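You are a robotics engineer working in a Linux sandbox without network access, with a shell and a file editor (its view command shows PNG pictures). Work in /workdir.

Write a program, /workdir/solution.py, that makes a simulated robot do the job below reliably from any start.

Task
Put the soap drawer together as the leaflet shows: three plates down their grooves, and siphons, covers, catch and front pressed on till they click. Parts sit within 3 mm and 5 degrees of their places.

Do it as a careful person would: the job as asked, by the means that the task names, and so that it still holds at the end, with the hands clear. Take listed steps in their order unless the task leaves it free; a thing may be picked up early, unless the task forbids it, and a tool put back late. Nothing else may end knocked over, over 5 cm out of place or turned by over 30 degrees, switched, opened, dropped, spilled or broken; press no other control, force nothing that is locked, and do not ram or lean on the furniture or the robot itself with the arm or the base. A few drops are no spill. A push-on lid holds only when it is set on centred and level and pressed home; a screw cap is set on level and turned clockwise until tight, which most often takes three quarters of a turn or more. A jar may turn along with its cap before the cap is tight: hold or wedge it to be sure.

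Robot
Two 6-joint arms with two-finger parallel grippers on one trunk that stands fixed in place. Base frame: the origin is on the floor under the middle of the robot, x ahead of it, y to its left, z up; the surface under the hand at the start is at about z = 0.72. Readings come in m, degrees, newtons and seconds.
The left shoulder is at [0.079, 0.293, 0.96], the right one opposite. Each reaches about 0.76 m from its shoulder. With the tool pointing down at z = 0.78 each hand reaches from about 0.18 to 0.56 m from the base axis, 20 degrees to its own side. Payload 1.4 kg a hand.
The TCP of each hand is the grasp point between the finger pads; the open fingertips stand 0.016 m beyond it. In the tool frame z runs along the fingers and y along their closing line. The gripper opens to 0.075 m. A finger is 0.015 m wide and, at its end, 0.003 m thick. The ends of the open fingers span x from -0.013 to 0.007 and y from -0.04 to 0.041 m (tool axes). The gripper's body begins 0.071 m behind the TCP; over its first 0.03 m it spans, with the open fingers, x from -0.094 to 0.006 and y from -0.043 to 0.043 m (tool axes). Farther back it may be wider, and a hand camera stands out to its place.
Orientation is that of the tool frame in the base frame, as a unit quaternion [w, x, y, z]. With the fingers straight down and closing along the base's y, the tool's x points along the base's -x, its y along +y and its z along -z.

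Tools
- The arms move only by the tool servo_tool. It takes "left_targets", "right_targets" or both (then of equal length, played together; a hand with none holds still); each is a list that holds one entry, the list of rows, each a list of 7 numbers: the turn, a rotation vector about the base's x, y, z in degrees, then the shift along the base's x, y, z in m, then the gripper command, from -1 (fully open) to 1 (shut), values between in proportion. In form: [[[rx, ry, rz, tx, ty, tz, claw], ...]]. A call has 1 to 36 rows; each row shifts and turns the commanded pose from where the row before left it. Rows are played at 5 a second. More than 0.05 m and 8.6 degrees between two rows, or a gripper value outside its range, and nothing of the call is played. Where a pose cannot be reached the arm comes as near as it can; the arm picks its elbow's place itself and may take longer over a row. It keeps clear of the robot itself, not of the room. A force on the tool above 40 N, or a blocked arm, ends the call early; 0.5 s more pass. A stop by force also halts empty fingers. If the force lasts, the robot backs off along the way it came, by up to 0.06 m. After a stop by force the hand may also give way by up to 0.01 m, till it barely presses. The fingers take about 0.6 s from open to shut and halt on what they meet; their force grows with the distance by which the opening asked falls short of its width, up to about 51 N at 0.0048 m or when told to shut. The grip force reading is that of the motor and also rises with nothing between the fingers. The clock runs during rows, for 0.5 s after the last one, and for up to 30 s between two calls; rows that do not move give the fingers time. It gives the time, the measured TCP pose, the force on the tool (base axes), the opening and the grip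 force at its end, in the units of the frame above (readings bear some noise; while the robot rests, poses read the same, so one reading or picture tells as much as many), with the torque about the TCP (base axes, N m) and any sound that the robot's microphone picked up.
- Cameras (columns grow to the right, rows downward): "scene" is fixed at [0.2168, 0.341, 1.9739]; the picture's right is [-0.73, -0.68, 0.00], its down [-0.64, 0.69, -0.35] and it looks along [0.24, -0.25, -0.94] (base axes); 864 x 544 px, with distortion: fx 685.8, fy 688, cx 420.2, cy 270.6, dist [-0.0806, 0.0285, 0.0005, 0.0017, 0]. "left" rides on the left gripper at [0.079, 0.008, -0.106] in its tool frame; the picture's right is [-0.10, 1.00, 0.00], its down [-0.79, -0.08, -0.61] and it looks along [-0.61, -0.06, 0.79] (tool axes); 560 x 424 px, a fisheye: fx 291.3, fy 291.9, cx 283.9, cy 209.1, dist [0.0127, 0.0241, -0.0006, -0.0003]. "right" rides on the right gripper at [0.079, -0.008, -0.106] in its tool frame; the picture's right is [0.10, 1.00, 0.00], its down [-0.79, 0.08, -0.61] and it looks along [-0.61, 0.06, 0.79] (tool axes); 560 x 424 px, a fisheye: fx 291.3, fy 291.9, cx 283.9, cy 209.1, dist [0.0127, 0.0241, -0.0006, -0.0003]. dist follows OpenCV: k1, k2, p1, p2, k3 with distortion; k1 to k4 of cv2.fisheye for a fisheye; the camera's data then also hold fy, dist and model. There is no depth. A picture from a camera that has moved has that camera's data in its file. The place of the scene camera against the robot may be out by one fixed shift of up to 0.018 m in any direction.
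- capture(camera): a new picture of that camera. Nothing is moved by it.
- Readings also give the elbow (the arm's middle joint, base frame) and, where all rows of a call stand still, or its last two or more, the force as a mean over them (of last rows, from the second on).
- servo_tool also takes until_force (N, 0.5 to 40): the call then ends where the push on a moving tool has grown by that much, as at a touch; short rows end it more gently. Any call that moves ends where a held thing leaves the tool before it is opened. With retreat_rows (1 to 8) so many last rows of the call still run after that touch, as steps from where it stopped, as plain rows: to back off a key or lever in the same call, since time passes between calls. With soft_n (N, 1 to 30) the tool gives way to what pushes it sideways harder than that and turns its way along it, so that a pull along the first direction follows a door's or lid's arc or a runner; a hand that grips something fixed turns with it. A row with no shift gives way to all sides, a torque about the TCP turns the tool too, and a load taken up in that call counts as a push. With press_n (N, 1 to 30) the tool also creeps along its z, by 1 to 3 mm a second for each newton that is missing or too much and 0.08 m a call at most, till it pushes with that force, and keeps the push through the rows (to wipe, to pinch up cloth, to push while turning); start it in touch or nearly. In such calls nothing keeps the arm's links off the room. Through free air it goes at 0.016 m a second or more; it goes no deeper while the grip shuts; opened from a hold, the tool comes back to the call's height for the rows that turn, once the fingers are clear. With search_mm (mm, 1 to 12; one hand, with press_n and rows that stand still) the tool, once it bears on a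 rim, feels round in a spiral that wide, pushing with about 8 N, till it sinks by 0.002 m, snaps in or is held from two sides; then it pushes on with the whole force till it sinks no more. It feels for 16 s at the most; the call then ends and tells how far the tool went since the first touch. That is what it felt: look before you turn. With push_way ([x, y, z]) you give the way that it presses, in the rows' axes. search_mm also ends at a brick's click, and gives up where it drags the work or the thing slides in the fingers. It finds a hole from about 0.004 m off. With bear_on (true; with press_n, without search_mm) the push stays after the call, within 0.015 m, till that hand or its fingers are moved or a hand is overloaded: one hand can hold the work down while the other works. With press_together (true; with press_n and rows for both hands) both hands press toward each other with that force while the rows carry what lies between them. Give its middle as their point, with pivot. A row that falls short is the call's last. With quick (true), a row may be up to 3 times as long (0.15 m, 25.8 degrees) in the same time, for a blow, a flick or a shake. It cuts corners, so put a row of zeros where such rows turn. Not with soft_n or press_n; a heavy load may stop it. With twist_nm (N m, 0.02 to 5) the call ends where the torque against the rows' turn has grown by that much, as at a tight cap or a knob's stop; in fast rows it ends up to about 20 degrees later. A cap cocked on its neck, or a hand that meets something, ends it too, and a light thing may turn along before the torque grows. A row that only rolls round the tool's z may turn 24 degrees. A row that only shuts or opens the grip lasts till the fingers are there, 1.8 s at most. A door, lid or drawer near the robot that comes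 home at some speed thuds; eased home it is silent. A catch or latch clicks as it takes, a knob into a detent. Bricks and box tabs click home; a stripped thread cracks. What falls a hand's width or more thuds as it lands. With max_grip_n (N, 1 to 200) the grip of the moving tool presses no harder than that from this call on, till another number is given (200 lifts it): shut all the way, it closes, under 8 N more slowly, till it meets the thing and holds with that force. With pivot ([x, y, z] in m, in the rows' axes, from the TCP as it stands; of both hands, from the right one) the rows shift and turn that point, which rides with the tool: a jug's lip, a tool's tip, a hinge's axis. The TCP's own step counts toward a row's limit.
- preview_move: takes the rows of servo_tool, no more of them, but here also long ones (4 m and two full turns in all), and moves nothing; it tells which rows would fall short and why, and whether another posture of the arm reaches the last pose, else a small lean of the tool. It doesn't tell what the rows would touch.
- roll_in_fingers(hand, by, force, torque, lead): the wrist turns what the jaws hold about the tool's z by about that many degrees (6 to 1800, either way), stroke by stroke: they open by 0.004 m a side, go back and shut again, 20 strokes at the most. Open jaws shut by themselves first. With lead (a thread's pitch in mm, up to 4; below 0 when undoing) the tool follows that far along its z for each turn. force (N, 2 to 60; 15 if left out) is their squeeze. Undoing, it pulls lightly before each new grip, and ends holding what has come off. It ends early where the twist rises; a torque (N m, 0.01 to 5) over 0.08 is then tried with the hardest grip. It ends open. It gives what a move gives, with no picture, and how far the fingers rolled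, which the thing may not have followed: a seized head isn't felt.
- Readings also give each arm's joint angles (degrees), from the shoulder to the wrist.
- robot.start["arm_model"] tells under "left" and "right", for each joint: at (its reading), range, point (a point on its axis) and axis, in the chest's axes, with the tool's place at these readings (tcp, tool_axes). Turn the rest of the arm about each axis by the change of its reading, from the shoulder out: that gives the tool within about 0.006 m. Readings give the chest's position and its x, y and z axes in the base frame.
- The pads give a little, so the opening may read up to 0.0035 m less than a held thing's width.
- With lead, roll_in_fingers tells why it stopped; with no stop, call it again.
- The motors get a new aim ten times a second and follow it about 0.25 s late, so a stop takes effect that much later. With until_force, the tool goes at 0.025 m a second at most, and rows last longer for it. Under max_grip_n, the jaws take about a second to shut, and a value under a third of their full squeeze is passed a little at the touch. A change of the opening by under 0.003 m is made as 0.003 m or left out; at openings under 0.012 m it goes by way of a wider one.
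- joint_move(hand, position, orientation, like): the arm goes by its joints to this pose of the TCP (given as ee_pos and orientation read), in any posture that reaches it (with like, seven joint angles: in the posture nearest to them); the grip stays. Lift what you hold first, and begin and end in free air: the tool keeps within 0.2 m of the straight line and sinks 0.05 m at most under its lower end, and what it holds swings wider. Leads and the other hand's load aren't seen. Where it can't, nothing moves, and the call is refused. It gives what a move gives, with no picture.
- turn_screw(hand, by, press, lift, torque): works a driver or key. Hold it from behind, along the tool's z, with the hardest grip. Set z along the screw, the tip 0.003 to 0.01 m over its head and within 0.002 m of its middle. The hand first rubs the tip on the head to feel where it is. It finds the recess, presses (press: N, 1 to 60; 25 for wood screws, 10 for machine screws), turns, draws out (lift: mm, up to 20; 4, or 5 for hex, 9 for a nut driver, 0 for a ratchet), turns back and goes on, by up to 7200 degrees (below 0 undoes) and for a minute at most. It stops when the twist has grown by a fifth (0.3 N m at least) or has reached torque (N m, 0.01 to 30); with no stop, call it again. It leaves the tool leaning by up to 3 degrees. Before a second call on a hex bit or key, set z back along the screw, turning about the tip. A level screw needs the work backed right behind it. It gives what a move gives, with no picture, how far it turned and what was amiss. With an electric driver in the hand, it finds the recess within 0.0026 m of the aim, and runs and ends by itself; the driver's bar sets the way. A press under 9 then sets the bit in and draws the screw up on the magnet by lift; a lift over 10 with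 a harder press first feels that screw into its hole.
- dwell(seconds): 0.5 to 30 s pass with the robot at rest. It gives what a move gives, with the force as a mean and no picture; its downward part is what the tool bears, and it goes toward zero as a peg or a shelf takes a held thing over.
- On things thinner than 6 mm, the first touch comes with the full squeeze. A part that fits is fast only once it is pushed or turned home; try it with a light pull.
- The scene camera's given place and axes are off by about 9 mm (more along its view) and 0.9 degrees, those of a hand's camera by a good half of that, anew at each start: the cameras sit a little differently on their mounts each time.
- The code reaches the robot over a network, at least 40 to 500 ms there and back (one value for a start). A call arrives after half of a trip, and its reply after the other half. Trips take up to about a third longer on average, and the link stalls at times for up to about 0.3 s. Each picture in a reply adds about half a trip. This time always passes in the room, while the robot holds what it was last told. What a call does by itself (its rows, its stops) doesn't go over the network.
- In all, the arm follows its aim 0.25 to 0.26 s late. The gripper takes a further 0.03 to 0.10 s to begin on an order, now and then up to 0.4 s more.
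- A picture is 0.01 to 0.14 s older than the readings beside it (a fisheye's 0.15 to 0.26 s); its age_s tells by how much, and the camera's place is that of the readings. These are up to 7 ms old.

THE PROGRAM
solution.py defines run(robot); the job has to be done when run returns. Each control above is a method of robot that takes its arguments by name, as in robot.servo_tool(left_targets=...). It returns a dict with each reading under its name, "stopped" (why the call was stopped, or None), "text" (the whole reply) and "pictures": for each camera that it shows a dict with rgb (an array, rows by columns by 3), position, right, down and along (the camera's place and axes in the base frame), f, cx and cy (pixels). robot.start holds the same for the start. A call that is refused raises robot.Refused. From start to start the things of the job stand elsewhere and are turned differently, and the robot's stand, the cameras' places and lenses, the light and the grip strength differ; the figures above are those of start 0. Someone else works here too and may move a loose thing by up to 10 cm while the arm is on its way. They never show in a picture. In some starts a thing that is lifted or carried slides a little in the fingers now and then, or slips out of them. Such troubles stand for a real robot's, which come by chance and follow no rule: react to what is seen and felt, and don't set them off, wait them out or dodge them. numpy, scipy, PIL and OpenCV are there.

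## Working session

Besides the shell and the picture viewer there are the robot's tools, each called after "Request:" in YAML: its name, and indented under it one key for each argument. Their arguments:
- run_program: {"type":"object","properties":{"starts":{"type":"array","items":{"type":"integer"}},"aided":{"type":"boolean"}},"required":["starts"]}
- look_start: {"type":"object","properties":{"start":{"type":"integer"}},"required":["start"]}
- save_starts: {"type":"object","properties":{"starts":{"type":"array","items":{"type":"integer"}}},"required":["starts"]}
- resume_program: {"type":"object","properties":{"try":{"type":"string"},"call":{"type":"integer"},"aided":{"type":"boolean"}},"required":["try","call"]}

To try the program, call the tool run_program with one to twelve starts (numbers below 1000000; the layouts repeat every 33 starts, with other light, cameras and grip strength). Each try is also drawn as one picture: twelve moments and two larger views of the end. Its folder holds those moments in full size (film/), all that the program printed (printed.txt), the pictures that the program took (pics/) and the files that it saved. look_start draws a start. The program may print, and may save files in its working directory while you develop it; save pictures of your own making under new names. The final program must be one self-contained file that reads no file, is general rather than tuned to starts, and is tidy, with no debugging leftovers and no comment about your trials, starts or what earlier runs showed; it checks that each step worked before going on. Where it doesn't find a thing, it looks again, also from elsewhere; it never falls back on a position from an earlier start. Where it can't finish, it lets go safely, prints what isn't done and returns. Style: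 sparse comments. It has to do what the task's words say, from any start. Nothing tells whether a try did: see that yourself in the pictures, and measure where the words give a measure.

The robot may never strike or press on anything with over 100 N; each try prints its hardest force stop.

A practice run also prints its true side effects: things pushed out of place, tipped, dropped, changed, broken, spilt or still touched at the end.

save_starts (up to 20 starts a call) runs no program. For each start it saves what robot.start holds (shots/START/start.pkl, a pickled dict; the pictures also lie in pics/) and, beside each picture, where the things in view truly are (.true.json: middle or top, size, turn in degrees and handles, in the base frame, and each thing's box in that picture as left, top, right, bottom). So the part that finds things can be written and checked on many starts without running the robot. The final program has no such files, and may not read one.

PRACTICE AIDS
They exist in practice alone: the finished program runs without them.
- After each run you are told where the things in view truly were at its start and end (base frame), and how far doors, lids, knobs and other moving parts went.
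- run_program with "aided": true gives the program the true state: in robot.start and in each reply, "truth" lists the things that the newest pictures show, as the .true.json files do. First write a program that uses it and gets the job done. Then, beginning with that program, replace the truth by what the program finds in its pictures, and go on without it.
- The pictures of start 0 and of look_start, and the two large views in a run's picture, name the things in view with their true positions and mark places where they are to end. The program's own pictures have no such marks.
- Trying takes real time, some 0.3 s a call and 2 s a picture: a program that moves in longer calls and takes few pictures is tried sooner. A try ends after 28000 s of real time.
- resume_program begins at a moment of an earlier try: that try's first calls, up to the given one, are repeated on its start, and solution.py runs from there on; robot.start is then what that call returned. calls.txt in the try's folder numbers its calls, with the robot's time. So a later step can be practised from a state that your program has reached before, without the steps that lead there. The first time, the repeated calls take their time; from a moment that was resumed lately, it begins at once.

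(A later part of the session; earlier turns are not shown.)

```bash
cd /workdir && cat src/f_fit.py
```

```text
# Hue, its half range, lowest and highest saturation, lowest and highest brightness.
COLOURS = {
    'red': (1, 11, 0.5, 2, 20, 999), 'orange': (22, 9, 0.64, 2, 20, 999), 'yellow': (52, 14, 0.42, 2, 30, 999),
    'teal': (168, 15, 0.33, 2, 15, 999), 'blue': (218, 16, 0.4, 2, 15, 999), 'pink': (328, 32, 0.12, 0.6, 45, 999),
    'green': (133, 22, 0.16, 0.6, 12, 190), 'white': (0, 200, -1, 0.17, 55, 999), 'grey': (0, 200, -1, 0.2, 15, 145)}


def likeness(rgb, colour):
    """How well colours (0 to 255) match a named one, from 0 to 1."""
    hue, spread, s0, s1, v0, v1 = COLOURS[colour]
    hsv = cv2.cvtColor(np.ascontiguousarray(rgb, np.float32).reshape(-1, 1, 3), cv2.COLOR_RGB2HSV).reshape(rgb.shape)
    h, s, v = np.moveaxis(hsv, -1, 0)
    margins = (spread - np.abs(wrap(h - hue))) / 8, (s - s0) / 0.12, (s1 - s) / 0.12, (v - v0) / 16, (v1 - v) / 30
    return np.clip(np.min(margins, axis=0) + 0.5, 0, 1)


class Body(Frame):
    def __init__(self, name, shape, colour, local=None, parent=None):
        super().__init__(local, parent)
        self.name, self.shape, self.colour = name, shape, colour
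        self.astray = False

    def frozen(self):
        return Body(self.name, self.shape, self.colour, self.T)

    def hit(self, origin, rays):
        T = self.T
        return self.shape.hit((origin - T[:3, 3]) @ T[:3, :3], rays @ T[:3, :3])

    def distance(self, points):
        """Distance of points from the body; from afar, that from its bounding box."""
        local = apply(inv(self.T), points)
        d = np.linalg.norm(np.maximum(np.maximum(self.shape.low - local, local - self.shape.high), 0), axis=1)
        near = d < 0.02
        if near.any():
            exact = self.shape.distance(local[near])
            d[near] = np.where(d[near] > 0, np.maximum(d[near], exact), exact)
        return d

    @property
    def middle(self):
        return apply(self.T, self.shape.middle)


class Edges:
    """The edge points of a body that a view should show, and where the picture has them."""

    def __init__(self, view, body, others=(), most=600):
        self.view, self.body = view, body
        shape, R, eye = body.shape, body.T[:3, :3], view.T[:3, 3]
        points = apply(body.T, shape.points)
        facing = np.einsum('nkj,nj->nk', shape.faces @ R.T, unit(eye - points))
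        contour = facing.prod(1) < 0
        sharp = (shape.faces[:, 0] * shape.faces[:, 1]).sum(1) < 0.8
        index = np.flatnonzero((contour | (sharp & (facing.min(1) > 0.15))) & view.inside(view.project(points)))
        index = index[::len(index) // (2 * most) + 1]
        rays = points[index] + 2e-4 * shape.faces[index].sum(1) @ R.T - eye
        for other in [body] + [o for o in others if o is not body]:
            clear = other.hit(eye, rays) > 1 - (0 if other is body else 0.002 / np.linalg.norm(rays, axis=1))
            index, rays = index[clear], rays[clear]
        self.index, points = index, points[index]
        self.weight = np.zeros(len(index))
        if not len(index):
            return
        pixels = view.project(points)
        tangent = unit(view.project(points + 1e-4 * shape.along[index] @ R.T) - pixels)
        self.normal = tangent[:, ::-1] * [-1, 1] * np.where(facing[index, :1] > facing[index, 1:], 1, -1)
        beyond = np.isinf(body.hit(eye, view.rays(pixels + 1.5 * self.normal)))
        self.outline = contour[index] & (beyond | (index >= shape.solid))
        height = np.where(facing[index] > 0, shape.faces[index] @ R[2], 0)
        upper = (height[:, 0] - height[:, 1]) * np.sign(facing[index, 0] - facing[index, 1])
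        self.lit = np.where(np.abs(upper) > 0.7, np.sign(upper), 0)

    def search(self, reach):
        """Looks along each normal, which points away from the face seen best, for the likeliest edge."""
        if not len(self.index):
            return self
        pixels = self.view.project(apply(self.body.T, self.body.shape.points[self.index]))
        offsets = np.arange(-reach - 2, reach + 2.1, 0.5)
        grid = pixels[:, None] + offsets[:, None] * self.normal[:, None]
        side = (self.normal[:, ::-1] * [-1, 1])[:, None]
        rgb = sum(sample(self.view.rgb, grid + s * side) for s in (-1, 0, 1)) / 3
        like = likeness(rgb, self.body.colour)
        inner, outer = np.maximum(like[:, :-8], like[:, 2:-6]), like[:, 8:]
        step = rgb[:, 2:-4] - rgb[:, 4:-2]
        size = np.linalg.norm(step, axis=2)
        before, here, after = size[:, :-2], size[:, 1:-1], size[:, 2:]
        strength = here ** 2 / (here ** 2 + (6 + 0.12 * rgb[:, 4:-4].max(2)) ** 2)
        shading = np.where(step[:, 1:-1].sum(2) * self.lit[:, None] < 0, 0.1, np.where(self.lit, 0.8, 0.4)[:, None])
        merit = strength * np.where(self.outline[:, None], inner * (1 - 0.8 * outer), shading * np.minimum(inner, outer))
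        merit *= (here >= before) & (here > after)
        best = np.arange(len(pixels)), (merit * np.exp(-0.7 * (offsets[4:-4] / reach) ** 2)).argmax(1)
        fraction = (after[best] - before[best]) / np.maximum(2 * (2 * here[best] - before[best] - after[best]), 1e-6)
        self.found = pixels + self.normal * (offsets[4:-4][best[1]] + 0.5 * np.clip(fraction, -1, 1))[:, None]
        self.weight = merit[best]
        return self

    def residuals(self):
        """Misses in pixels, the points, and how each miss changes as its point moves."""
        points = apply(self.body.T, self.body.shape.points[self.index])
        miss = ((self.view.project(points + 1e-5 * np.eye(4, 3)[:, None]) - self.found) * self.normal).sum(-1)
        return miss[3], points, (miss[:3] - miss[3]).T / 1e-5


Match = namedtuple('Match', 'share due')


def fit(frees, views, bodies, reaches, others=(), guesses=None):
    """Moves the free frames, each within its covariance, till the bodies' edges lie on those in the pictures."""
    starts = [f.local for f in frees]
    for frame, local in (guesses or {}).items():
        frame.local = local
    stiffness = block_diag(*[np.linalg.inv(f.cov) for f in frees])
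    for reach in reaches:
        groups = [Edges(v, b, [*bodies, *others, *v.robot]) for v in views for b in bodies]
        groups = [e.search(reach) for e in groups if len(e.index)]
        for _ in range(3):
            H, g = stiffness.copy(), stiffness @ np.concatenate([twist_between(s, f.local) for s, f in zip(starts, frees)])
            for e in groups:
                miss, points, slope = e.residuals()
                J = np.zeros((len(miss), len(g)))
                for k, f in enumerate(frees):
                    sign = (f in e.body.chain()) - (f in e.view.chain())
                    if sign:
                        axes = sign * (f.parent.T[:3, :3] if f.parent else np.eye(3))
                        J[:, 6 * k:6 * k + 6] = np.c_[np.cross(points - f.T[:3, 3], slope) @ axes, slope @ axes]
                w = e.weight * np.where(e.outline | (reach < 6), 1, 0.1) / (1 + (2 * miss / reach) ** 2) ** 2
                w *= min(1, 100 / len(w)) / (0.3 + 0.08 * reach) ** 2
                H += J.T @ (J * w[:, None])
                g += J.T @ (w * miss)
            for f, step in zip(frees, np.linalg.solve(H, -g).reshape(-1, 6)):
                f.local = nudged(f.local, step)
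    cov = np.linalg.inv(H)
    for k, f in enumerate(frees):
        f.cov = cov[6 * k:6 * k + 6, 6 * k:6 * k + 6]
    return groups


def match(groups):
    """How many edge points should show plainly, and the share of them that do."""
    met = [((np.abs(e.residuals()[0]) < 1.2) & (e.weight > 0.12))[e.outline | (e.lit != 0)] for e in groups]
    met = np.concatenate(met + [[False]])
    return Match(met.mean(), len(met))


def best_turn(view, bodies):
    """The pose of a view, turned by up to some degrees, in which the bodies' outlines best enclose their colours."""
    grid = itertools.product(np.arange(-11, 11.1), np.arange(-11, 11.1), np.arange(-8, 8.1, 2))
    turns = exp_rot(np.radians(list(grid)))
    score = -1e-3 * np.linalg.norm(turns - np.eye(3), axis=(1, 2))
    for body in bodies:
        e = Edges(view, body, bodies + view.robot, 150)
        if len(e.index) and e.outline.any():
            pixels, normal = view.project(apply(body.T, body.shape.points[e.index[e.outline]])), e.normal[e.outline]
            like = cv2.GaussianBlur(likeness(view.rgb, body.colour), (0, 0), 2)
            for side in (-1, 1):
                rays = view.rays(pixels + 3 * side * normal) @ view.T[:3, :3]
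                score -= side * sample(like, view.lens(rays @ turns)).sum(1)
    return view.T @ pose(turns[score.argmax()])
```

```bash
cd /workdir && cat src/g_arm.py src/h_kit.py
```

```text
def finger(side):
    sections = [box(back, 6.8, side * inner, side * outer, z, z) for z, back, inner, outer in (
        (16, -4, 0, 3), (-2, -23, 0, 6), (-16, -40, 1, 10), (-30, -58, 2, 16), (-44, -92, 3, 22), (-62, -94, 3, 25))]
    return Shape([np.vstack(pair) for pair in zip(sections, sections[1:])], 3)


def thinned(points):
    """Fewer points, the sparser the farther they are from the fingertips."""
    kept = []
    for p in points[np.argsort(-points[:, 2], kind='stable')]:
        if not kept or np.linalg.norm(np.array(kept) - p, axis=1).min() > min(0.002 + 0.2 * (0.016 - p[2]), 0.018):
            kept.append(p)
    return np.array(kept)


FINGERS = finger(1), finger(-1)
PALM = Shape([box(-94, 7, -45, 45, -88, -58), cylinder(31, -230, -85, -44, sides=8), box(-98, -70, -18, 18, -115, -85),
              np.vstack([box(-15, -15, -8, 8, -125, -110), box(85, 85, -8, 8, -135, -120)])], 6)
CAMERA = Shape([box(-15, 15, -15, 15, -30, -2)], 15)
STAND = Shape([box(-200, 115, -420, 420, 700, 1000)], 100)
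LIMB = Shape([cylinder(42, -30, 290, sides=8)], 100)
FINGER_POINTS = thinned(np.vstack([FINGERS[0].corners, FINGERS[0].points]))
PALM_POINTS = thinned(np.vstack([PALM.corners, PALM.points]))
DOWN = np.diag([-1.0, 1, -1])
TIP = np.array([0, 0, 0.016])
WIDE = 0.075
STIFFNESS = np.array([250, 240, 200, 16, 16, 20])


class Trouble(Exception):
    """A step didn't work; the job looks again and goes on from what it finds."""


class Arm(Frame):
    """One arm, as its tool's true frame: a Kalman filter learns from pictures how that differs from the readings."""

    # Joint offsets (degrees), the twist of the base, sag of the three hinges (degrees a metre), a passing twist of the tool.
    SPREAD = np.r_[1.5, 2, 2.5, 4, 3, 4, 0.008, 0.008, 0.015, 0.025, 0.025, 0.012, [2.5] * 3, [0.007] * 3, [0.0018] * 3]

    def __init__(self, link, name):
        super().__init__()
        self.link, self.name = link, name
        self.side = 1 if name == 'left' else -1
        self.kin = Kinematics(link.state['arm_model'][name], np.array(link.state['chest position']))
        self.camera = inv(self.read) @ View(link.state['pictures'][name]).T
        self.gain = np.ones(3)
        self.error, self.error_cov = np.zeros(21), np.diag(self.SPREAD ** 2)
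        self.seen_at = self.kin.solve(self.read)[0]
        self.order, self.opening = self.read, WIDE
        self.touched = False
        self.local = self.read

    @property
    def read(self):
        w, x, y, z = self.link.state[self.name + '_orientation']
        return pose(Rotation.from_quat([x, y, z, w]).as_matrix(), self.link.state[self.name + '_ee_pos'])

    @property
    def width(self):
        return self.link.state[self.name + '_grip_width']

    @property
    def force(self):
        return np.array(self.link.state[self.name + '_contact_force'])

    @property
    def other(self):
        return next(arm for arm in self.link.arms if arm is not self)

    def _fade(self, q):
        return np.r_[np.ones(15), np.full(6, np.exp(-np.linalg.norm(q - self.seen_at) / 60))]

    def _model(self, read, errors):
        q, _, bends = self.kin.solve(read)
        out = np.linalg.norm((np.vstack([self.kin.point[0], bends]) - self.kin.point[0])[:, :2], axis=1)
        offsets = errors[:, :6].copy()
        offsets[:, 1:4] += errors[:, 12:15] * (out[3] - out[:3] - [0.4, 0.25, 0]) * [3, 3, 8]
        T = pose(exp_rot(errors[:, 6:9]), errors[:, 9:12]) @ self.kin.forward(q + offsets) @ inv(self.kin.forward(q)) @ read
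        return pose(exp_rot(errors[:, 15:18]) @ T[:, :3, :3], T[:, :3, 3] + errors[:, 18:])

    def true(self, read):
        return self._model(read, (self.error * self._fade(self.kin.solve(read)[0]))[None])[0]

    @property
    def base(self):
        return nudged(np.eye(4), self.error[6:12])

    def aim(self, T):
        """The reading at which the tool truly is at T."""
        read = T
        for _ in range(5):
            read = read @ inv(self.true(read)) @ T
        return read

    def solve(self, T):
        return self.kin.solve(inv(self.base) @ T, self.error[:6])

    def expect(self):
        """Sets the tool's pose and covariance as they are before a picture is matched."""
        q = self.kin.solve(self.read)[0]
        fade = self._fade(q)
        self.error = self.error * fade
        self.error_cov = self.error_cov * np.outer(fade, fade) + np.diag(self.SPREAD ** 2 * (1 - fade ** 2))
        self.error_cov[15:, 15:] += doubt(0.2, 1.2) + self.touched * doubt(1, 3)
        self.seen_at, self.touched = q, False
        tools = self._model(self.read, self.error + np.eye(22, 21) * self.SPREAD * 0.01)
        self.slope = np.array([twist_between(tools[-1], T) for T in tools[:-1]]).T / (self.SPREAD * 0.01)
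        self.local, self.cov = tools[-1], self.slope @ self.error_cov @ self.slope.T

    def learn(self):
        before = self.slope @ self.error_cov @ self.slope.T
        gain = self.error_cov @ self.slope.T @ np.linalg.inv(before)
        for _ in range(3):
            self.error = self.error + gain @ twist_between(self.true(self.read), self.local)
        self.error_cov = self.error_cov - gain @ (before - self.cov) @ gain.T

    def hand(self, frame, width):
        fingers = [Body('finger', f, None, pose(p=EY * s * width / 2), frame) for f, s in zip(FINGERS, (1, -1))]
        return fingers + [Body('palm', PALM, None, np.eye(4), frame), Body('camera', CAMERA, None, self.camera, frame)]

    def limbs(self, T):
        joints = [self.kin.point[1], *self.solve(T)[2][:2]]
        return [Body('limb', LIMB, None, pose(facing(b - a), a)) for a, b in zip(joints, joints[1:])]

    def bodies(self):
        return self.hand(self, self.width) + self.limbs(self.T)

    def points(self, width):
        """Points on the hand in the tool's frame, for one opening or several, and the room that each should be given."""
        one = FINGER_POINTS + np.multiply.outer(width, EY / 2)[..., None, :]
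        rest = np.vstack([PALM_POINTS, apply(self.camera, CAMERA.points), apply(self.camera, CAMERA.corners)])
        room = 0.0012 + 0.05 * np.linalg.norm(np.vstack([FINGER_POINTS, FINGER_POINTS, rest]) - TIP, axis=1)
        return np.concatenate([one, one * [1, -1, 1], np.broadcast_to(rest, one.shape[:-2] + rest.shape)], -2), room

    def forearm(self, T):
        bends = self.solve(T)[2]
        s = np.linspace(0, 1, 6)[:, None]
        return np.concatenate([bends[..., :1, :] * (1 - s) + bends[..., 1:2, :] * s, bends[..., 2:, :]], -2)

    def play(self, orders, **options):
        """Leads the commanded pose through these poses, one a row, and tells whether it got there."""
        orders = np.concatenate([self.order[None], orders])
        turns = np.degrees(log_rot(orders[1:, :3, :3] @ np.swapaxes(orders[:-1, :3, :3], 1, 2)))
        rows = np.c_[turns, np.diff(orders[:, :3, 3], axis=0), np.full(len(turns), 1 - 2 * self.opening / WIDE)]
        self.order = orders[-1]
        for some in np.array_split(rows, (len(rows) + 35) // 36):
            reply = self.link.call('servo_tool', **{self.name + '_targets': [some.tolist()]}, **options)
            if reply['stopped'] or 'out of reach' in reply['text']:
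                self.order = self.read
                return False
        return True

    def steer(self, order, step=0.01, **options):
        distance, angle = gap(self.order, order)
        rows = int(max(distance / step, angle / 4)) + 1
        return self.play(blend(self.order, order, np.arange(1, rows + 1) / rows), **options)

    def line(self, T, step=0.01, **options):
        return self.steer(self.aim(T), step, **options)

    def nudge(self, T, share=1.0, step=0.004):
        """Moves the command by what the tool lacks of T, which also takes up sag and friction."""
        return self.steer(nudged(self.order, share * twist_between(self.read, self.aim(T))), step)

    def push(self, read, force):
        """Winds up the soft joints so that the tool, resting at this reading, pushes with this force."""
        q = self.kin.solve(read)[0]
        tools = self.kin.forward(q + 0.01 * np.eye(7, 6))
        torques = (tools[:6, :3, 3] - tools[6, :3, 3]) @ force / np.radians(0.01)
        self.touched = True
        return self.steer(self.kin.forward(q + np.degrees(torques / STIFFNESS)) @ inv(tools[6]) @ read, 0.005)

    def route(self, waypoints):
        """Commanded poses, a row apart, as the joints turn evenly from waypoint to waypoint."""
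        stops = [self.kin.solve(read)[0] for read in [self.order] + [self.aim(T) for T in waypoints]]
        stops = np.clip(stops, *self.kin.range.T)
        q = np.vstack([np.linspace(a, b, 40) for a, b in zip(stops, stops[1:])])
        dense = self.kin.forward(q)
        distance, angle = gap(dense[1:], dense[:-1])
        effort = np.r_[0, np.cumsum(np.maximum(distance / 0.025, angle / 5) + 1e-6)]
        s = np.linspace(0, 1, int(effort[-1]) + 3)[1:]
        return self.kin.forward(np.stack([np.interp(s * s * (3 - 2 * s) * effort[-1], effort, column) for column in q.T], 1))

    def set_opening(self, opening):
        self.opening = min(opening, WIDE)
        self.play(np.array([self.order] * 2))

    def view(self):
        view = View(self.link.picture(self.name), self.gain)
        view.local, view.parent = self.camera, self
        view.robot = self.bodies() + self.other.bodies()
        return view

    def calibrate(self):
        """Finds the camera's true place on the hand from the fingertips, seen against the bare table."""
        tips, seen = [], []
        for opening in (0.025, WIDE):
            self.set_opening(opening)
            self.link.call('dwell', seconds=0.5)
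            view = self.view()
            view.parent = None
            pair = np.array([TIP + [0.0065, s * (self.width / 2 + 0.0017), 0] for s in (-1, 1)])
            left, top = (view.project(pair).min(0) - 40).astype(int)
            right, bottom = (view.project(pair).max(0) + 40).astype(int)
            grey = view.rgb[top:bottom, left:right].mean(2)
            labels = cv2.connectedComponents(np.uint8(grey < 0.6 * np.median(grey)))[1]
            blobs = [np.argwhere(labels == k)[:, ::-1] for k in set(labels[-1]) - {0}]
            blobs = [b for b in blobs if len(b) > 30]
            if len(blobs) != 2:
                return False
            seen += sorted((left + b[b[:, 1] <= b[0, 1] + 1, 0].mean(), top + b[0, 1] - 0.3) for b in blobs)
            tips += list(pair)
        best = least_squares(lambda shift: (view.project(np.array(tips) - shift / 1000) - seen).ravel(), np.zeros(3))
        if np.abs(best.fun).max() > 1.5:
            return False
        self.camera = shifted(self.camera, best.x / 1000)
        return True


class Link:
    """The robot, and the readings that it gave last."""

    def __init__(self, robot):
        self.robot, self.state = robot, dict(robot.start)
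        self.clicks = 0
        self.arms = [Arm(self, 'left'), Arm(self, 'right')]

    def call(self, tool, **arguments):
        try:
            reply = getattr(self.robot, tool)(**arguments)
        except self.robot.Refused as refusal:
            raise Trouble(f'{tool} was refused: {refusal}') from None
        self.state.update(reply)
        self.clicks += 'click' in reply['text']
        for arm in self.arms:
            arm.local = arm.true(arm.read)
        return reply

    def picture(self, camera):
        return self.call('capture', camera=camera)['pictures'][camera]
TABLE, BOARD_TOP = 0.72, 0.728
TILTS = np.arange(-180, 180, 7.5)
Grasp = namedtuple('Grasp', 'pose width cost')


def opening_for(width):
    return np.minimum(width + 0.018, WIDE)


class Kind:
    """A shape with its grasps. A pinch is an axis to close along, a point (mm), the width there (mm) and a cost."""

    def __init__(self, shape, pinches, rests, travel, top, spins=1):
        self.shape, self.travel, self.top = shape, travel / 1000, np.array(top) / 1000
        self.spins = pose(rot(EZ, np.arange(spins) * 180 / spins))
        self.rests = [rot(axis, tilt) for axis, tilts in rests for tilt in tilts]
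        grasps, widths, costs = [], [], []
        for (axis, point, width, cost), sign, (depth, extra) in itertools.product(pinches, (1, -1), ((5, 0), (8, 0.2), (11.5, 1))):
            z = rot(axis, TILTS) @ (EX if axis[2] else -EZ)
            y = np.broadcast_to(sign * axis, z.shape)
            grasps.append(pose(np.stack([np.cross(y, z), y, z], -1), np.array(point) / 1000) @ pose(p=-EZ * depth / 1000))
            widths += [width / 1000] * len(z)
            costs += [cost + extra] * len(z)
        grasps, widths, costs = np.concatenate(grasps), np.array(widths), np.array(costs)
        # Nothing of the part but the pinched faces may touch the hand.
        local = apply(inv(grasps), shape.points[::len(shape.points) // 500 + 1])
        beside = np.abs(local[..., 1]) - widths[:, None] / 2
        blade = np.stack([local[..., 0], np.full_like(beside, 0.003), local[..., 2]], -1)
        in_blade = FINGERS[0].distance(blade.reshape(-1, 3)).reshape(beside.shape) < 0.0015
        in_palm = PALM.distance(local.reshape(-1, 3)).reshape(beside.shape) < 0.005
        free = ~((in_blade & (beside > 0.0004)) | in_palm).any(1)
        self.grasps = Grasp(grasps[free], widths[free], costs[free])

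    def grasp(self, index):
        return Grasp(*(field[index] for field in self.grasps))


class Part(Body):
    def __init__(self, name, kind, colour, seat):
        super().__init__(name, kind.shape, colour)
        self.kind, self.seat = kind, pose(p=np.array(seat) / 1000)
        self.clicked = kind.shape is PLATE
        self.grip_cost = 0


def make_parts():
    """The parts in the leaflet's order, each with its place in the drawer (mm)."""
    plate = Kind(PLATE, [(EY, (0, 0, 57), 28, 0), (EX, (0, 0, 56), 5, 0.2)]
                 + [(EX, (0, y, z), 3.2, 0.5) for y in (-28, 28) for z in (8, 36)],
                 [(EY, (-89, 89))], 45, (0, 0, 64))
    siphon = Kind(SIPHON, [(EY, (0, 0, z), 17, 0) for z in (9, 20, 49)], [(EY, (0, 82, 102))], 34.5, (0, 0, 56.5), spins=12)
    cover = Kind(COVER, [(EY, (-1.5, 0, 20), 26, 0), (EX, (-1.5, 0, 20), 5, 0.2)]
                 + [(EY, (x, 0, 8), 55, 0.5) for x in (-32, 32)] + [(EZ, (x, 0, 7.5), 2.5, 0.8) for x in (-41, 39)],
                 [(EY, (0, 160, -160)), (EX, (132, -132))], 12, (-1.5, 0, 25))
    catch = Kind(CATCH, [(EY, (x, 0, z), 18.7, abs(x) / 10) for x in (-3, 0, 3) for z in (7, 13, 20)]
                 + [(EY, (-2, 0, 24), 18.7, 0.4), (EX, (0, 0, 16), 14.6, 0.3), (EX, (0, 0, 7), 14.6, 0.3)],
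                 [(EY, (0, 90, -90)), (EX, (90, -90))], 14, (-5.5, 0, 31))
    front = Kind(FRONT, [(EX, (0, 0, 60), 10, 0)] + [(EX, (0, y, z), 10, 2) for y in (-67, 67) for z in (20, 38, 56)]
                 + [(EZ, (0, y, 34), 68, 2 + abs(y) / 60) for y in (-62, -20, 0, 20, 62)],
                 [(EY, (0, 90, -105, -90))], 48, (0, 0, 68))
    return [Part('orange lint comb', plate, 'orange', (GROOVES[2], 27.5, 3)),
            Part('grey divider', plate, 'grey', (GROOVES[1], 27.5, 3)),
            Part('blue liquid gate', plate, 'blue', (GROOVES[0], 27.5, 3)),
            Part('back siphon', siphon, 'blue', (POSTS[1], -37, 3)),
            Part('front siphon', siphon, 'blue', (POSTS[0], -37, 3)),
            Part('yellow cover', cover, 'yellow', (POSTS[1] - 20, -37, 41.7)),
            Part('pink cover', cover, 'pink', (POSTS[0] - 20, -37, 41.7)),
            Part('red catch', catch, 'red', (106, 27, 36)),
            Part('teal front', front, 'teal', (-107.5, 0, 0))]
```

```bash
cd /workdir && cat src/i_bench.py
```

```text
def alike(other, body):
    return other is not body and other.colour in (None, body.colour, body.colour.replace('grey', 'white'))


class Patch:
    """A picture's surroundings of a point: 1 where a body's colour shows, -1 where not, 0 where that tells nothing."""

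    def __init__(self, view, body, point, others):
        self.shape, eye = body.shape, view.T[:3, 3]
        self.T, self.range = pose(facing(point - eye), eye), np.linalg.norm(point - eye)
        self.cell = self.shape.radius / 20
        self.half = 38 + int(0.02 / self.cell)
        grid = np.mgrid[-self.half:self.half + 1, -self.half:self.half + 1].T.reshape(-1, 2)
        rays = np.c_[grid * self.cell, np.full(len(grid), self.range)] @ self.T[:3, :3].T
        pixels = view.project(eye + rays)
        evidence = view.inside(pixels) * (2 * likeness(sample(view.rgb, pixels), body.colour) - 1)
        for other in [*others, *view.robot]:
            if other is not body:
                beyond = (other.hit(eye, rays) - 1) * self.range / self.shape.radius
                evidence[beyond < np.where(evidence < 0, 1, 1e9 if alike(other, body) else -1)] = 0
        self.evidence = np.float32(evidence).reshape(2 * self.half + 1, -1)

    def cells(self, points):
        local = apply(inv(self.T), points)
        return local[:, :2] / local[:, 2:] * self.range / self.cell

    def silhouette(self, T, half):
        mask = np.zeros((6 * half + 3,) * 2, np.float32)
        for value, pieces in ((1, self.shape.pieces), (0, self.shape.holes)):
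            for piece in pieces:
                corners = np.int32(16 * (3 * (self.cells(apply(T, piece)) + half) + 1))
                cv2.fillConvexPoly(mask, cv2.convexHull(corners), value, shift=4)
        return cv2.resize(mask, (2 * half + 1,) * 2, interpolation=cv2.INTER_AREA)

    def best(self, R):
        """The score of the shape, so turned, at its best place, and the ray to its middle there."""
        mask = self.silhouette(pose(R, apply(self.T, EZ * self.range) - R @ self.shape.middle), 24)
        _, score, _, at = cv2.minMaxLoc(cv2.matchTemplate(self.evidence, mask, cv2.TM_CCORR))
        return score, unit(self.T[:3, :3] @ np.r_[(np.array(at) + 24 - self.half) * self.cell, self.range])

    def score(self, T):
        """The evidence within the shape's outline, and the most that it could be."""
        inside = self.silhouette(T, self.half) * self.evidence
        return inside.sum(), np.abs(inside).sum()


class Bench:
    """What is known of the things on the table, and the looking that keeps it true."""

    def __init__(self, link):
        self.link, self.arms, self.parts = link, link.arms, make_parts()
        self.board, self.drawer = Body('board', BOARD, 'green'), Body('drawer', DRAWER, 'white')
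        self.racks = [Body('rack', RACK, 'wood', pose(p=(x / 1000, y / 1000, 0)), self.board) for x, y in RACKS]
        self.fixtures = [Body('peg', PEG, 'wood', pose(p=(x / 1000, y / 1000, 0)), self.board) for x, y in PEGS] + self.racks
        self.slab = Body('board', SLAB, None, np.eye(4), self.board)
        self.surroundings = Body('leaflet and laundry', SURROUNDINGS, None, np.eye(4), self.board)
        self.scene = None

    def things(self):
        return [body for body in [self.drawer, *self.parts] if body.local is not None]

    def held(self, arm):
        return next((part for part in self.parts if part.parent is arm), None)

    def level(self, point):
        return BOARD_TOP if self.slab.distance(np.array([[*point[:2], BOARD_TOP]]))[0] < 0.003 else TABLE

    def overview(self):
        picture = self.link.picture('scene')
        view = View(picture, white_balance(picture))
        view.robot = [body.frozen() for arm in self.arms for body in arm.bodies()]
        if self.scene:
            view.local = self.scene.local
        else:
            self.find_board(view)
        self.scene = view
        return view

    def find_board(self, view):
        mask = cv2.morphologyEx(np.uint8(likeness(view.rgb, 'green') > 0.5), cv2.MORPH_OPEN, np.ones((3, 3)))
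        outlines = cv2.findContours(mask, cv2.RETR_EXTERNAL, cv2.CHAIN_APPROX_SIMPLE)[0]
        if outlines:
            points = view.on_level(max(outlines, key=cv2.contourArea)[:, 0], BOARD_TOP)
            middle, (a, b), yaw = cv2.minAreaRect(np.float32(points[:, :2]))
            self.board.local = pose(rot(EZ, (yaw + 90 * (a > b) + 90) % 180 - 90), (*middle, BOARD_TOP))
            view.cov = doubt(0.9, 12)
        if not outlines or match(fit([view], [view], [self.board], [8, 5, 3, 2])).share < 0.4:
            raise Trouble('the work board is not in sight')

    def recentre(self, views):
        """Moves what the scene camera has placed to where the arms have found it."""
        move = inv(nudged(np.eye(4), np.mean([arm.error[6:12] for arm in self.arms], 0) * [0, 0, 1, 1, 1, 0]))
        for frame in (self.board, self.drawer, *views, *self.arms):
            frame.local = move @ frame.local
        for arm in self.arms:
            arm.error[6:12] = twist_between(np.eye(4), move @ arm.base)

    def spots(self, view, body):
        """Where a view has patches of a body's colour that nothing else explains, the likeliest first."""
        mask = likeness(view.rgb, body.colour) > 0.5
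        mask[0, 0] = True
        pixels, eye = np.argwhere(mask)[:, ::-1], view.T[:3, 3]
        points = view.on_level(pixels, BOARD_TOP + 0.012)
        keep = (points[:, 0] > 0.17) & (np.abs(points[:, 1]) < 0.65) & (apply(inv(self.board.T), points)[:, 0] < 0.18)
        if body.colour in ('white', 'grey'):
            keep &= self.slab.distance(points) < (0.02 if body is self.drawer else 0.2)
        for other in [self.surroundings, *view.robot, *self.things()]:
            if alike(other, body):
                keep[keep] = np.isinf(other.hit(eye, points[keep] - eye))
        mask[mask] = keep
        _, _, stats, middles = cv2.connectedComponentsWithStats(cv2.morphologyEx(np.uint8(mask), cv2.MORPH_OPEN, np.ones((3, 3))))
        points = view.on_level(np.nan_to_num(middles), BOARD_TOP + 0.012)
        size = stats[:, 4] * (np.linalg.norm(points - eye, axis=1) / view.focal[0] / body.shape.radius) ** 2
        return [points[k] for k in np.argsort(np.abs(np.log(size + 1e-9))) if k and 0.08 < size[k] < 6][:3]

    def search(self, body, rests, point, views, guesses=()):
        """The pose near a point that best explains the views, with its score; or None."""
        others = self.things() + self.fixtures
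        patches = [Patch(view, body, point, others) for view in views]
        ranked = []
        for R in (R for rest in rests for R in rot(EZ, np.arange(0, 360, 12)) @ rest):
            scores, rays = zip(*(patch.best(R) for patch in patches))
            height = self.level(point) - ((body.shape.corners - body.shape.middle) @ R[2]).min()
            across = [max(s, 1) * (np.eye(3) - np.outer(r, r)) for s, r in zip(scores, rays)] + [30 * np.outer(EZ, EZ)]
            middle = np.linalg.solve(sum(across), sum(A @ p for A, p in zip(across, [p.T[:3, 3] for p in patches] + [EZ * height])))
            ranked.append((sum(scores), pose(R, middle - R @ body.shape.middle)))
        poses = list(guesses)
        for _, T in sorted(ranked, key=lambda r: -r[0]):
            axes = slice(2, 3) if body.shape is SIPHON else slice(0, 3)
            if len(poses) < 8 and all((T * kept)[:3, axes].sum(0).min() < 0.8 for kept in poses):
                poses.append(T)
        best, others = None, [o for o in others if o is not body]
        span = max(view.focal[0] * body.shape.radius / patch.range for view, patch in zip(views, patches))
        for T in poses:
            trial = Body(body.name, body.shape, body.colour, T)
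            trial.cov = doubt(1.5, 1) if guesses else doubt([5, 5, 10], 6) if len(views) > 1 else doubt([0.5, 0.5, 10], [6, 6, 0.5])
            share = match(fit([trial], views, [trial], np.geomspace(max(3, span / 8), 2, 5), others)).share
            score, most = np.sum([patch.score(trial.T) for patch in patches], 0)
            sunk = -self.slab.distance(apply(trial.T, body.shape.corners)).min()
            merit = score * (1 + share) * np.interp(sunk, [0.002, 0.004], [1, 0.7])
            if score > max(0.4 * most, 30) and share > 0.25 and (best is None or merit > best[0]):
                best = merit, trial.T
        return best

    def locate(self, body, views):
        """Looks for a body all over the first view, with the help of the others."""
        rests = [np.eye(3)] if body is self.drawer else body.kind.rests
        found = []
        if body.shape is PLATE:
            found = [self.search(body, [], apply(rack.T, PLATE.middle), views, [rack.T]) for rack in self.racks]
        if not any(found):
            found = [self.search(body, rests, point, views) for point in self.spots(views[0], body)]
        if any(found):
            body.parent, body.local, body.cov = None, max(filter(None, found), key=lambda f: f[0])[1], doubt(2, 2)
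        return any(found)

    def look(self, *arms, at=None):
        """Takes the hands' pictures and brings the hands and what they show into agreement with them."""
        self.link.call('dwell', seconds=0.5)
        views = [arm.view() for arm in arms]
        self.drawer.cov = self.drawer.cov + (doubt([0.1, 0.1, 2], [3, 3, 0.1]) if any(a.touched for a in arms)
                                             else doubt([0.03, 0.03, 0.2], [0.4, 0.4, 0.05]))
        for part in self.parts:
            part.cov = part.cov + (doubt(1.5, 1.5) if part is at or part.parent in arms else doubt(0.1, 0.1))
        for arm in arms:
            arm.expect()
        groups = self.settle(arms, views)
        for arm, view in zip(arms, views):
            arm.learn()
            view.attach(None)
            view.robot = [body.frozen() for body in view.robot]
        return views, groups

    def settle(self, arms, views):
        things = [thing for thing in self.things() if thing.parent in (None, self.drawer, *arms)]
        before = [(frame, frame.local, frame.cov) for frame in [*arms, *things]]
        rough = any(np.trace(arm.cov[:3, :3]) > np.radians(2.5) ** 2 for arm in arms)
        for thing in things:
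            thing.astray = False
        for _ in range(4):
            for frame, local, cov in before:
                frame.local, frame.cov = local, cov
            anchors = [self.board] + [thing for thing in things if thing.parent not in arms]
            guesses = {arm: best_turn(view, anchors) @ inv(arm.camera) for arm, view in zip(arms, views) if rough}
            groups = fit([*arms, *things], views, [self.board, *things], [24, 20, 16] * rough + [12, 8, 5, 3, 2], self.fixtures, guesses)
            firm = [match([e for e in groups if e.view is view and e.body in anchors]) for view in views]
            if any(m.due > 80 and m.share < 0.45 for m in firm):
                if rough:
                    break
                rough = True
                continue
            matches = [match([e for e in groups if e.body is thing]) for thing in things]
            astray = [thing for thing, m in zip(things, matches) if m.due > 25 and m.share < 0.25]
            if not astray:
                return groups
            for thing in astray:
                thing.astray = True
                things.remove(thing)
        for frame, local, cov in before:
            frame.local, frame.cov = local, cov
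        raise Trouble("the hands' pictures don't show what they should")
```

```bash
cd /workdir && cat src/j_plan.py
```

```text
BACK = pose(p=(0, 0, -0.035))
HALF_BACK = pose(p=(0, 0, -0.014))
Step = namedtuple('Step', 'arm grasp place')


def clearance(points, room, obstacles, floor=TABLE):
    """For each set of points, the least distance to the obstacles beyond the room that each point needs."""
    flat = points.reshape(-1, 3)
    least = np.minimum(flat[:, 2] - floor, 0.09)
    for body in obstacles:
        corners = apply(body.T, body.shape.corners)
        near = np.flatnonzero(flat[:, 2] < corners[:, 2].max() + least)
        for k in (1, 0):
            near = near[(flat[near, k] > corners[:, k].min() - least[near]) & (flat[near, k] < corners[:, k].max() + least[near])]
        if len(near):
            least[near] = np.minimum(least[near], body.distance(flat[near]))
    return (least.reshape(points.shape[:-1]) - room).min(-1)


def strain(room):
    return np.where(room > 1, 8 / (np.maximum(room, 1) + 1), np.inf)


def tightness(clear):
    return np.where(clear > 0, 0.002 / (np.maximum(clear, 0) + 0.0012), np.inf)


class Planner:
    """Chooses grasps, hand-overs, viewpoints and ways through free air."""

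    def __init__(self, bench):
        self.bench = bench
        self.random = np.random.default_rng(0)

    def obstacles(self, without=None):
        bench = self.bench
        standing = [thing for thing in bench.things() if thing is not without and thing.parent not in bench.arms]
        return standing + [Body('stand', STAND, None, np.eye(4))] + [bench.slab, bench.surroundings, *bench.fixtures] * (bench.board.local is not None)

    def rival(self, arm):
        """The other arm with its load."""
        return arm.other.bodies() + [part for part in self.bench.parts if part.parent is arm.other]

    def free(self, arm, tools, obstacles, loaded=True):
        """The clearance of the hand, its load and the forearm at each of these poses."""
        points, room = arm.points(arm.width)
        load = self.bench.held(arm)
        if load and loaded:
            some = load.shape.points[::len(load.shape.points) // 120 + 1]
            points, room = np.vstack([points, apply(load.local, some)]), np.r_[room, np.full(len(some), 0.002)]
        return np.minimum(clearance(apply(tools, points), room, obstacles), clearance(arm.forearm(tools), 0.045, obstacles))

    def way(self, arm, goal, obstacles):
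        """Waypoints to a pose that keep clear of the obstacles, or None."""
        start = arm.T
        options = [[]]
        for rise in (0.04, 0.09, 0.15):
            first, last = (shifted(T, EZ * rise - EX * rise * (T[0, 3] > 0.45) / 2) for T in (start, goal))
            options += [[first], [last], [first, last]]
        middle = (arm.solve(start)[0] + arm.solve(goal)[0]) / 2
        for spread in np.linspace(5, 30, 40):
            via = arm.kin.forward(middle + self.random.normal(0, spread, 6))
            options += [[via], [shifted(start, EZ * 0.04), via, shifted(goal, EZ * 0.04)]]
        ends = self.free(arm, np.array([start, goal]), obstacles)
        best, best_margin = None, -0.012
        for option in options:
            stops = np.array([start, *option, goal])
            q, room, _ = arm.solve(stops)
            if room[1:-1].min(initial=1) <= 0:
                continue
            tools = arm.kin.forward(np.vstack([np.linspace(a, b, int(np.abs(b - a).max() / 2) + 4) for a, b in zip(q, q[1:])]))
            tools = goal @ inv(tools[-1]) @ tools
            distance, angle = gap(tools[1:], tools[:-1])
            gone = np.r_[0, np.cumsum(distance + angle / 1000)]
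            wanted = np.minimum(0.02, np.minimum(ends[0] + 0.25 * gone, ends[1] + 0.25 * (gone[-1] - gone)) - 0.002)
            clear = self.free(arm, tools, obstacles)
            margin = (clear - wanted).min()
            if margin > best_margin and clear.min() > min(0.004, ends.min() - 0.002):
                best, best_margin = stops[1:], margin
                if margin > 0:
                    break
        return best

    def vantage(self, arm, points, distance, across=None, lowest=0, avoid=()):
        """A pose from which the hand's camera sees these points, if it can at right angles to another line of sight."""
        uniform, count, target = self.random.uniform, 20000, points.mean(0)
        R = rot(EZ, uniform(-180, 180, count)) @ rot(EY, uniform(0, 80, count)) @ rot(EZ, uniform(-180, 180, count)) @ DOWN
        sights = unit(np.c_[uniform(-0.65, 0.65, count), uniform(-0.5, -0.15, count), np.ones(count)])
        ways, ranges = np.einsum('nij,nj->ni', R @ arm.camera[:3, :3], sights), distance * uniform(1, 2, count)
        tools = pose(R, target - ways * ranges[:, None] - R @ arm.camera[:3, 3])
        q, room, _ = arm.solve(tools)
        cost = (2 * ranges / distance + strain(room - 3) + np.abs(q - arm.solve(arm.T)[0]).max(1) / 120
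                + 3 * np.abs(ways[:, 2] + 0.72) + np.abs(sights[:, 0]) + np.where(tools[:, 2, 3] < lowest, np.inf, 0))
        if across is not None:
            cost += 3 * np.abs(unit(ways[:, :2]) @ unit(across[:2]))
        index = np.argsort(cost)[:min(600, np.isfinite(cost).sum())]
        index = index[(self.free(arm, tools[index], self.obstacles()) > 0.02)
                      & (self.free(arm, tools[index], [*self.rival(arm), *avoid]) > 0.02)][:40]
        blocking = self.obstacles() + arm.other.bodies()
        for k in index:
            eye = apply(tools[k], arm.camera[:3, 3])
            bodies = [body for body in blocking if body.distance(points).max() > 0.002] + arm.hand(Frame(tools[k]), arm.width)
            cost[k] += 5 * np.any([body.hit(eye, points - eye) < 0.98 for body in bodies], 0).mean()
        return tools[index[cost[index].argmin()]] if len(index) else None

    def rate(self, arm, part, place, grasps, rise, slack=0.0):
        """For each grasp of a part at a place, its cost and the best of the part's equal poses there."""
        places = place @ part.kind.spins
        tools = places[:, None] @ grasps.pose
        cost = strain(np.min([arm.solve(T)[1] for T in (tools, shifted(tools, EZ * rise), tools @ BACK)], 0) + 2000 * slack)
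        obstacles = self.obstacles(part)
        for move, width in ((np.eye(4), opening_for(grasps.width)), (np.eye(4), grasps.width),
                            (HALF_BACK, opening_for(grasps.width)), (BACK, opening_for(grasps.width))):
            spin, index = np.nonzero(np.isfinite(cost))
            if len(index):
                points, room = arm.points(width[index])
                cost[spin, index] += tightness(clearance(apply(tools[spin, index] @ move, points), room - slack, obstacles)) / 2
        return cost, tools, places

    def picks(self, arm, part):
        cost, _, places = self.rate(arm, part, part.T, part.kind.grasps, 0.04)
        return cost.min(0) + part.kind.grasps.cost, places[cost.argmin(0)]

    def insertions(self, arm, part, grasps, slack=0.0):
        cost, tools, places = self.rate(arm, part, self.bench.drawer.T @ part.seat, grasps, part.kind.travel + 0.02, slack)
        lean = np.linalg.norm(unit(arm.solve(tools)[2][..., 2, :] - tools[..., :3, 3])[..., :2], axis=-1)
        cost += 3 * lean ** 2
        return cost.min(0) + 3 * grasps.cost, places[cost.argmin(0)]

    def apart(self, giver, given, taken):
        """The clearance between the hands for one grasp of the giver and many of the taker."""
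        taker, clear = giver.other, []
        for given_move, given_width, taken_move, taken_width in (
                (np.eye(4), given.width, np.eye(4), opening_for(taken.width)), (np.eye(4), given.width, np.eye(4), taken.width),
                (np.eye(4), given.width, HALF_BACK, opening_for(taken.width)),
                (np.eye(4), opening_for(given.width), np.eye(4), taken.width), (HALF_BACK, opening_for(given.width), np.eye(4), taken.width)):
            points, room = taker.points(taken_width)
            hand = giver.hand(Frame(given.pose @ given_move), given_width)
            clear.append(clearance(apply(taken.pose @ taken_move, points), 1.5 * room, hand, -1))
        return np.min(clear, 0)

    def meeting(self, giver, part, given, taken):
        """Where both hands can hold the part by these grasps, with the cost of that place."""
        count, taker = 6000, giver.other
        R = Rotation.random(count, self.random).as_matrix()
        middles = self.random.uniform([0.27, -0.12, 0.79], [0.42, 0.12, 0.95], (count, 3))
        places = pose(R, middles - R @ part.shape.middle)
        cost = 8 * (middles[:, 2] - 0.79) + 10 * np.abs(middles[:, 0] - 0.32)
        for arm, grasp in ((giver, given), (taker, taken)):
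            for move in (np.eye(4), BACK @ BACK):
                index = np.flatnonzero(np.isfinite(cost))
                cost[index] += strain(arm.solve(places[index] @ grasp.pose @ move)[1] - 4) / 2
        index = np.argsort(cost)[:min(200, np.isfinite(cost).sum())]
        for arm, grasp in ((giver, given), (taker, taken)):
            if len(index):
                index = index[self.free(arm, places[index] @ grasp.pose, self.obstacles(part), loaded=False) > 0.025]
        for k in index:
            load = apply(places[k], part.shape.points[::5])
            limbs = taker.limbs(places[k] @ taken.pose)
            if min(clearance(load, 0.025, self.obstacles(part)), self.free(giver, places[k] @ given.pose, limbs, loaded=False) - 0.02) > 0:
                return cost[k], places[k]
        return np.inf, None

    def onward(self, part, giver, given, ends, relays=0):
        """The cheapest hand-overs from one grasp to the part's seat, as their cost and their steps."""
        taker, grasps = giver.other, part.kind.grasps
        cost = (grasps.cost + self.random.uniform(0, 1, len(grasps.cost)) if relays else ends[taker][0]).copy()
        cost[grasps.pose[:, :3, 2] @ given.pose[:3, 2] > 0.5] = np.inf
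        index = np.argsort(cost)[:min(300, np.isfinite(cost).sum())]
        best = np.inf, []
        if len(index):
            cost[index] += 2 * tightness(self.apart(giver, given, part.kind.grasp(index)))
            found = 0
            for k in sorted(index[np.isfinite(cost[index])], key=lambda k: cost[k])[:20]:
                taken = part.kind.grasp(k)
                extra, place = self.meeting(giver, part, given, taken)
                if place is not None:
                    rest, steps = self.onward(part, taker, taken, ends) if relays else (0, [Step(taker, taken, ends[taker][1][k])])
                    best = min(best, (4 + cost[k] + extra + rest, [Step(taker, taken, place)] + steps), key=lambda b: b[0])
                    found += np.isfinite(rest)
                    if found > 2:
                        break
        return best

    def plan(self, part):
        """Steps that bring a part to its seat: its pick if it lies, any hand-overs, and last the insertion."""
        ends = {arm: self.insertions(arm, part, part.kind.grasps) for arm in self.bench.arms}
        plans, starts = [], []
        if part.parent:
            arm, grasp = part.parent, Grasp(inv(part.local), part.parent.width, part.grip_cost)
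            cost, places = self.insertions(arm, part, Grasp(*(np.array([field]) for field in grasp)), slack=0.002)
            plans.append((cost[0] - 3, [Step(arm, grasp, places[0])]))
            starts.append((0, arm, grasp, []))
        else:
            for arm in self.bench.arms:
                cost, places = self.picks(arm, part)
                k = (cost + ends[arm][0]).argmin()
                plans.append((cost[k] + ends[arm][0][k], [Step(arm, part.kind.grasp(k), P[k]) for P in (places, ends[arm][1])]))
                for _ in range(14):
                    k = cost.argmin()
                    if np.isfinite(cost[k]):
                        grasp = part.kind.grasp(k)
                        starts.append((cost[k], arm, grasp, [Step(arm, grasp, places[k])]))
                        distance, angle = gap(part.kind.grasps.pose, grasp.pose)
                        cost[(distance < 0.008) & (angle < 20)] = np.inf
        least = min(cost.min() for cost, _ in ends.values())
        for relays in (0, 1):
            for cost, arm, grasp, steps in sorted(starts, key=lambda s: s[0])[:28 - 22 * relays]:
                if cost + least + 6 * (relays + 1) < min(plan[0] for plan in plans):
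                    rest, more = self.onward(part, arm, grasp, ends, relays)
                    plans.append((cost + rest, steps + more))
        cost, steps = min(plans, key=lambda plan: plan[0])
        return steps if np.isfinite(cost) else None
```

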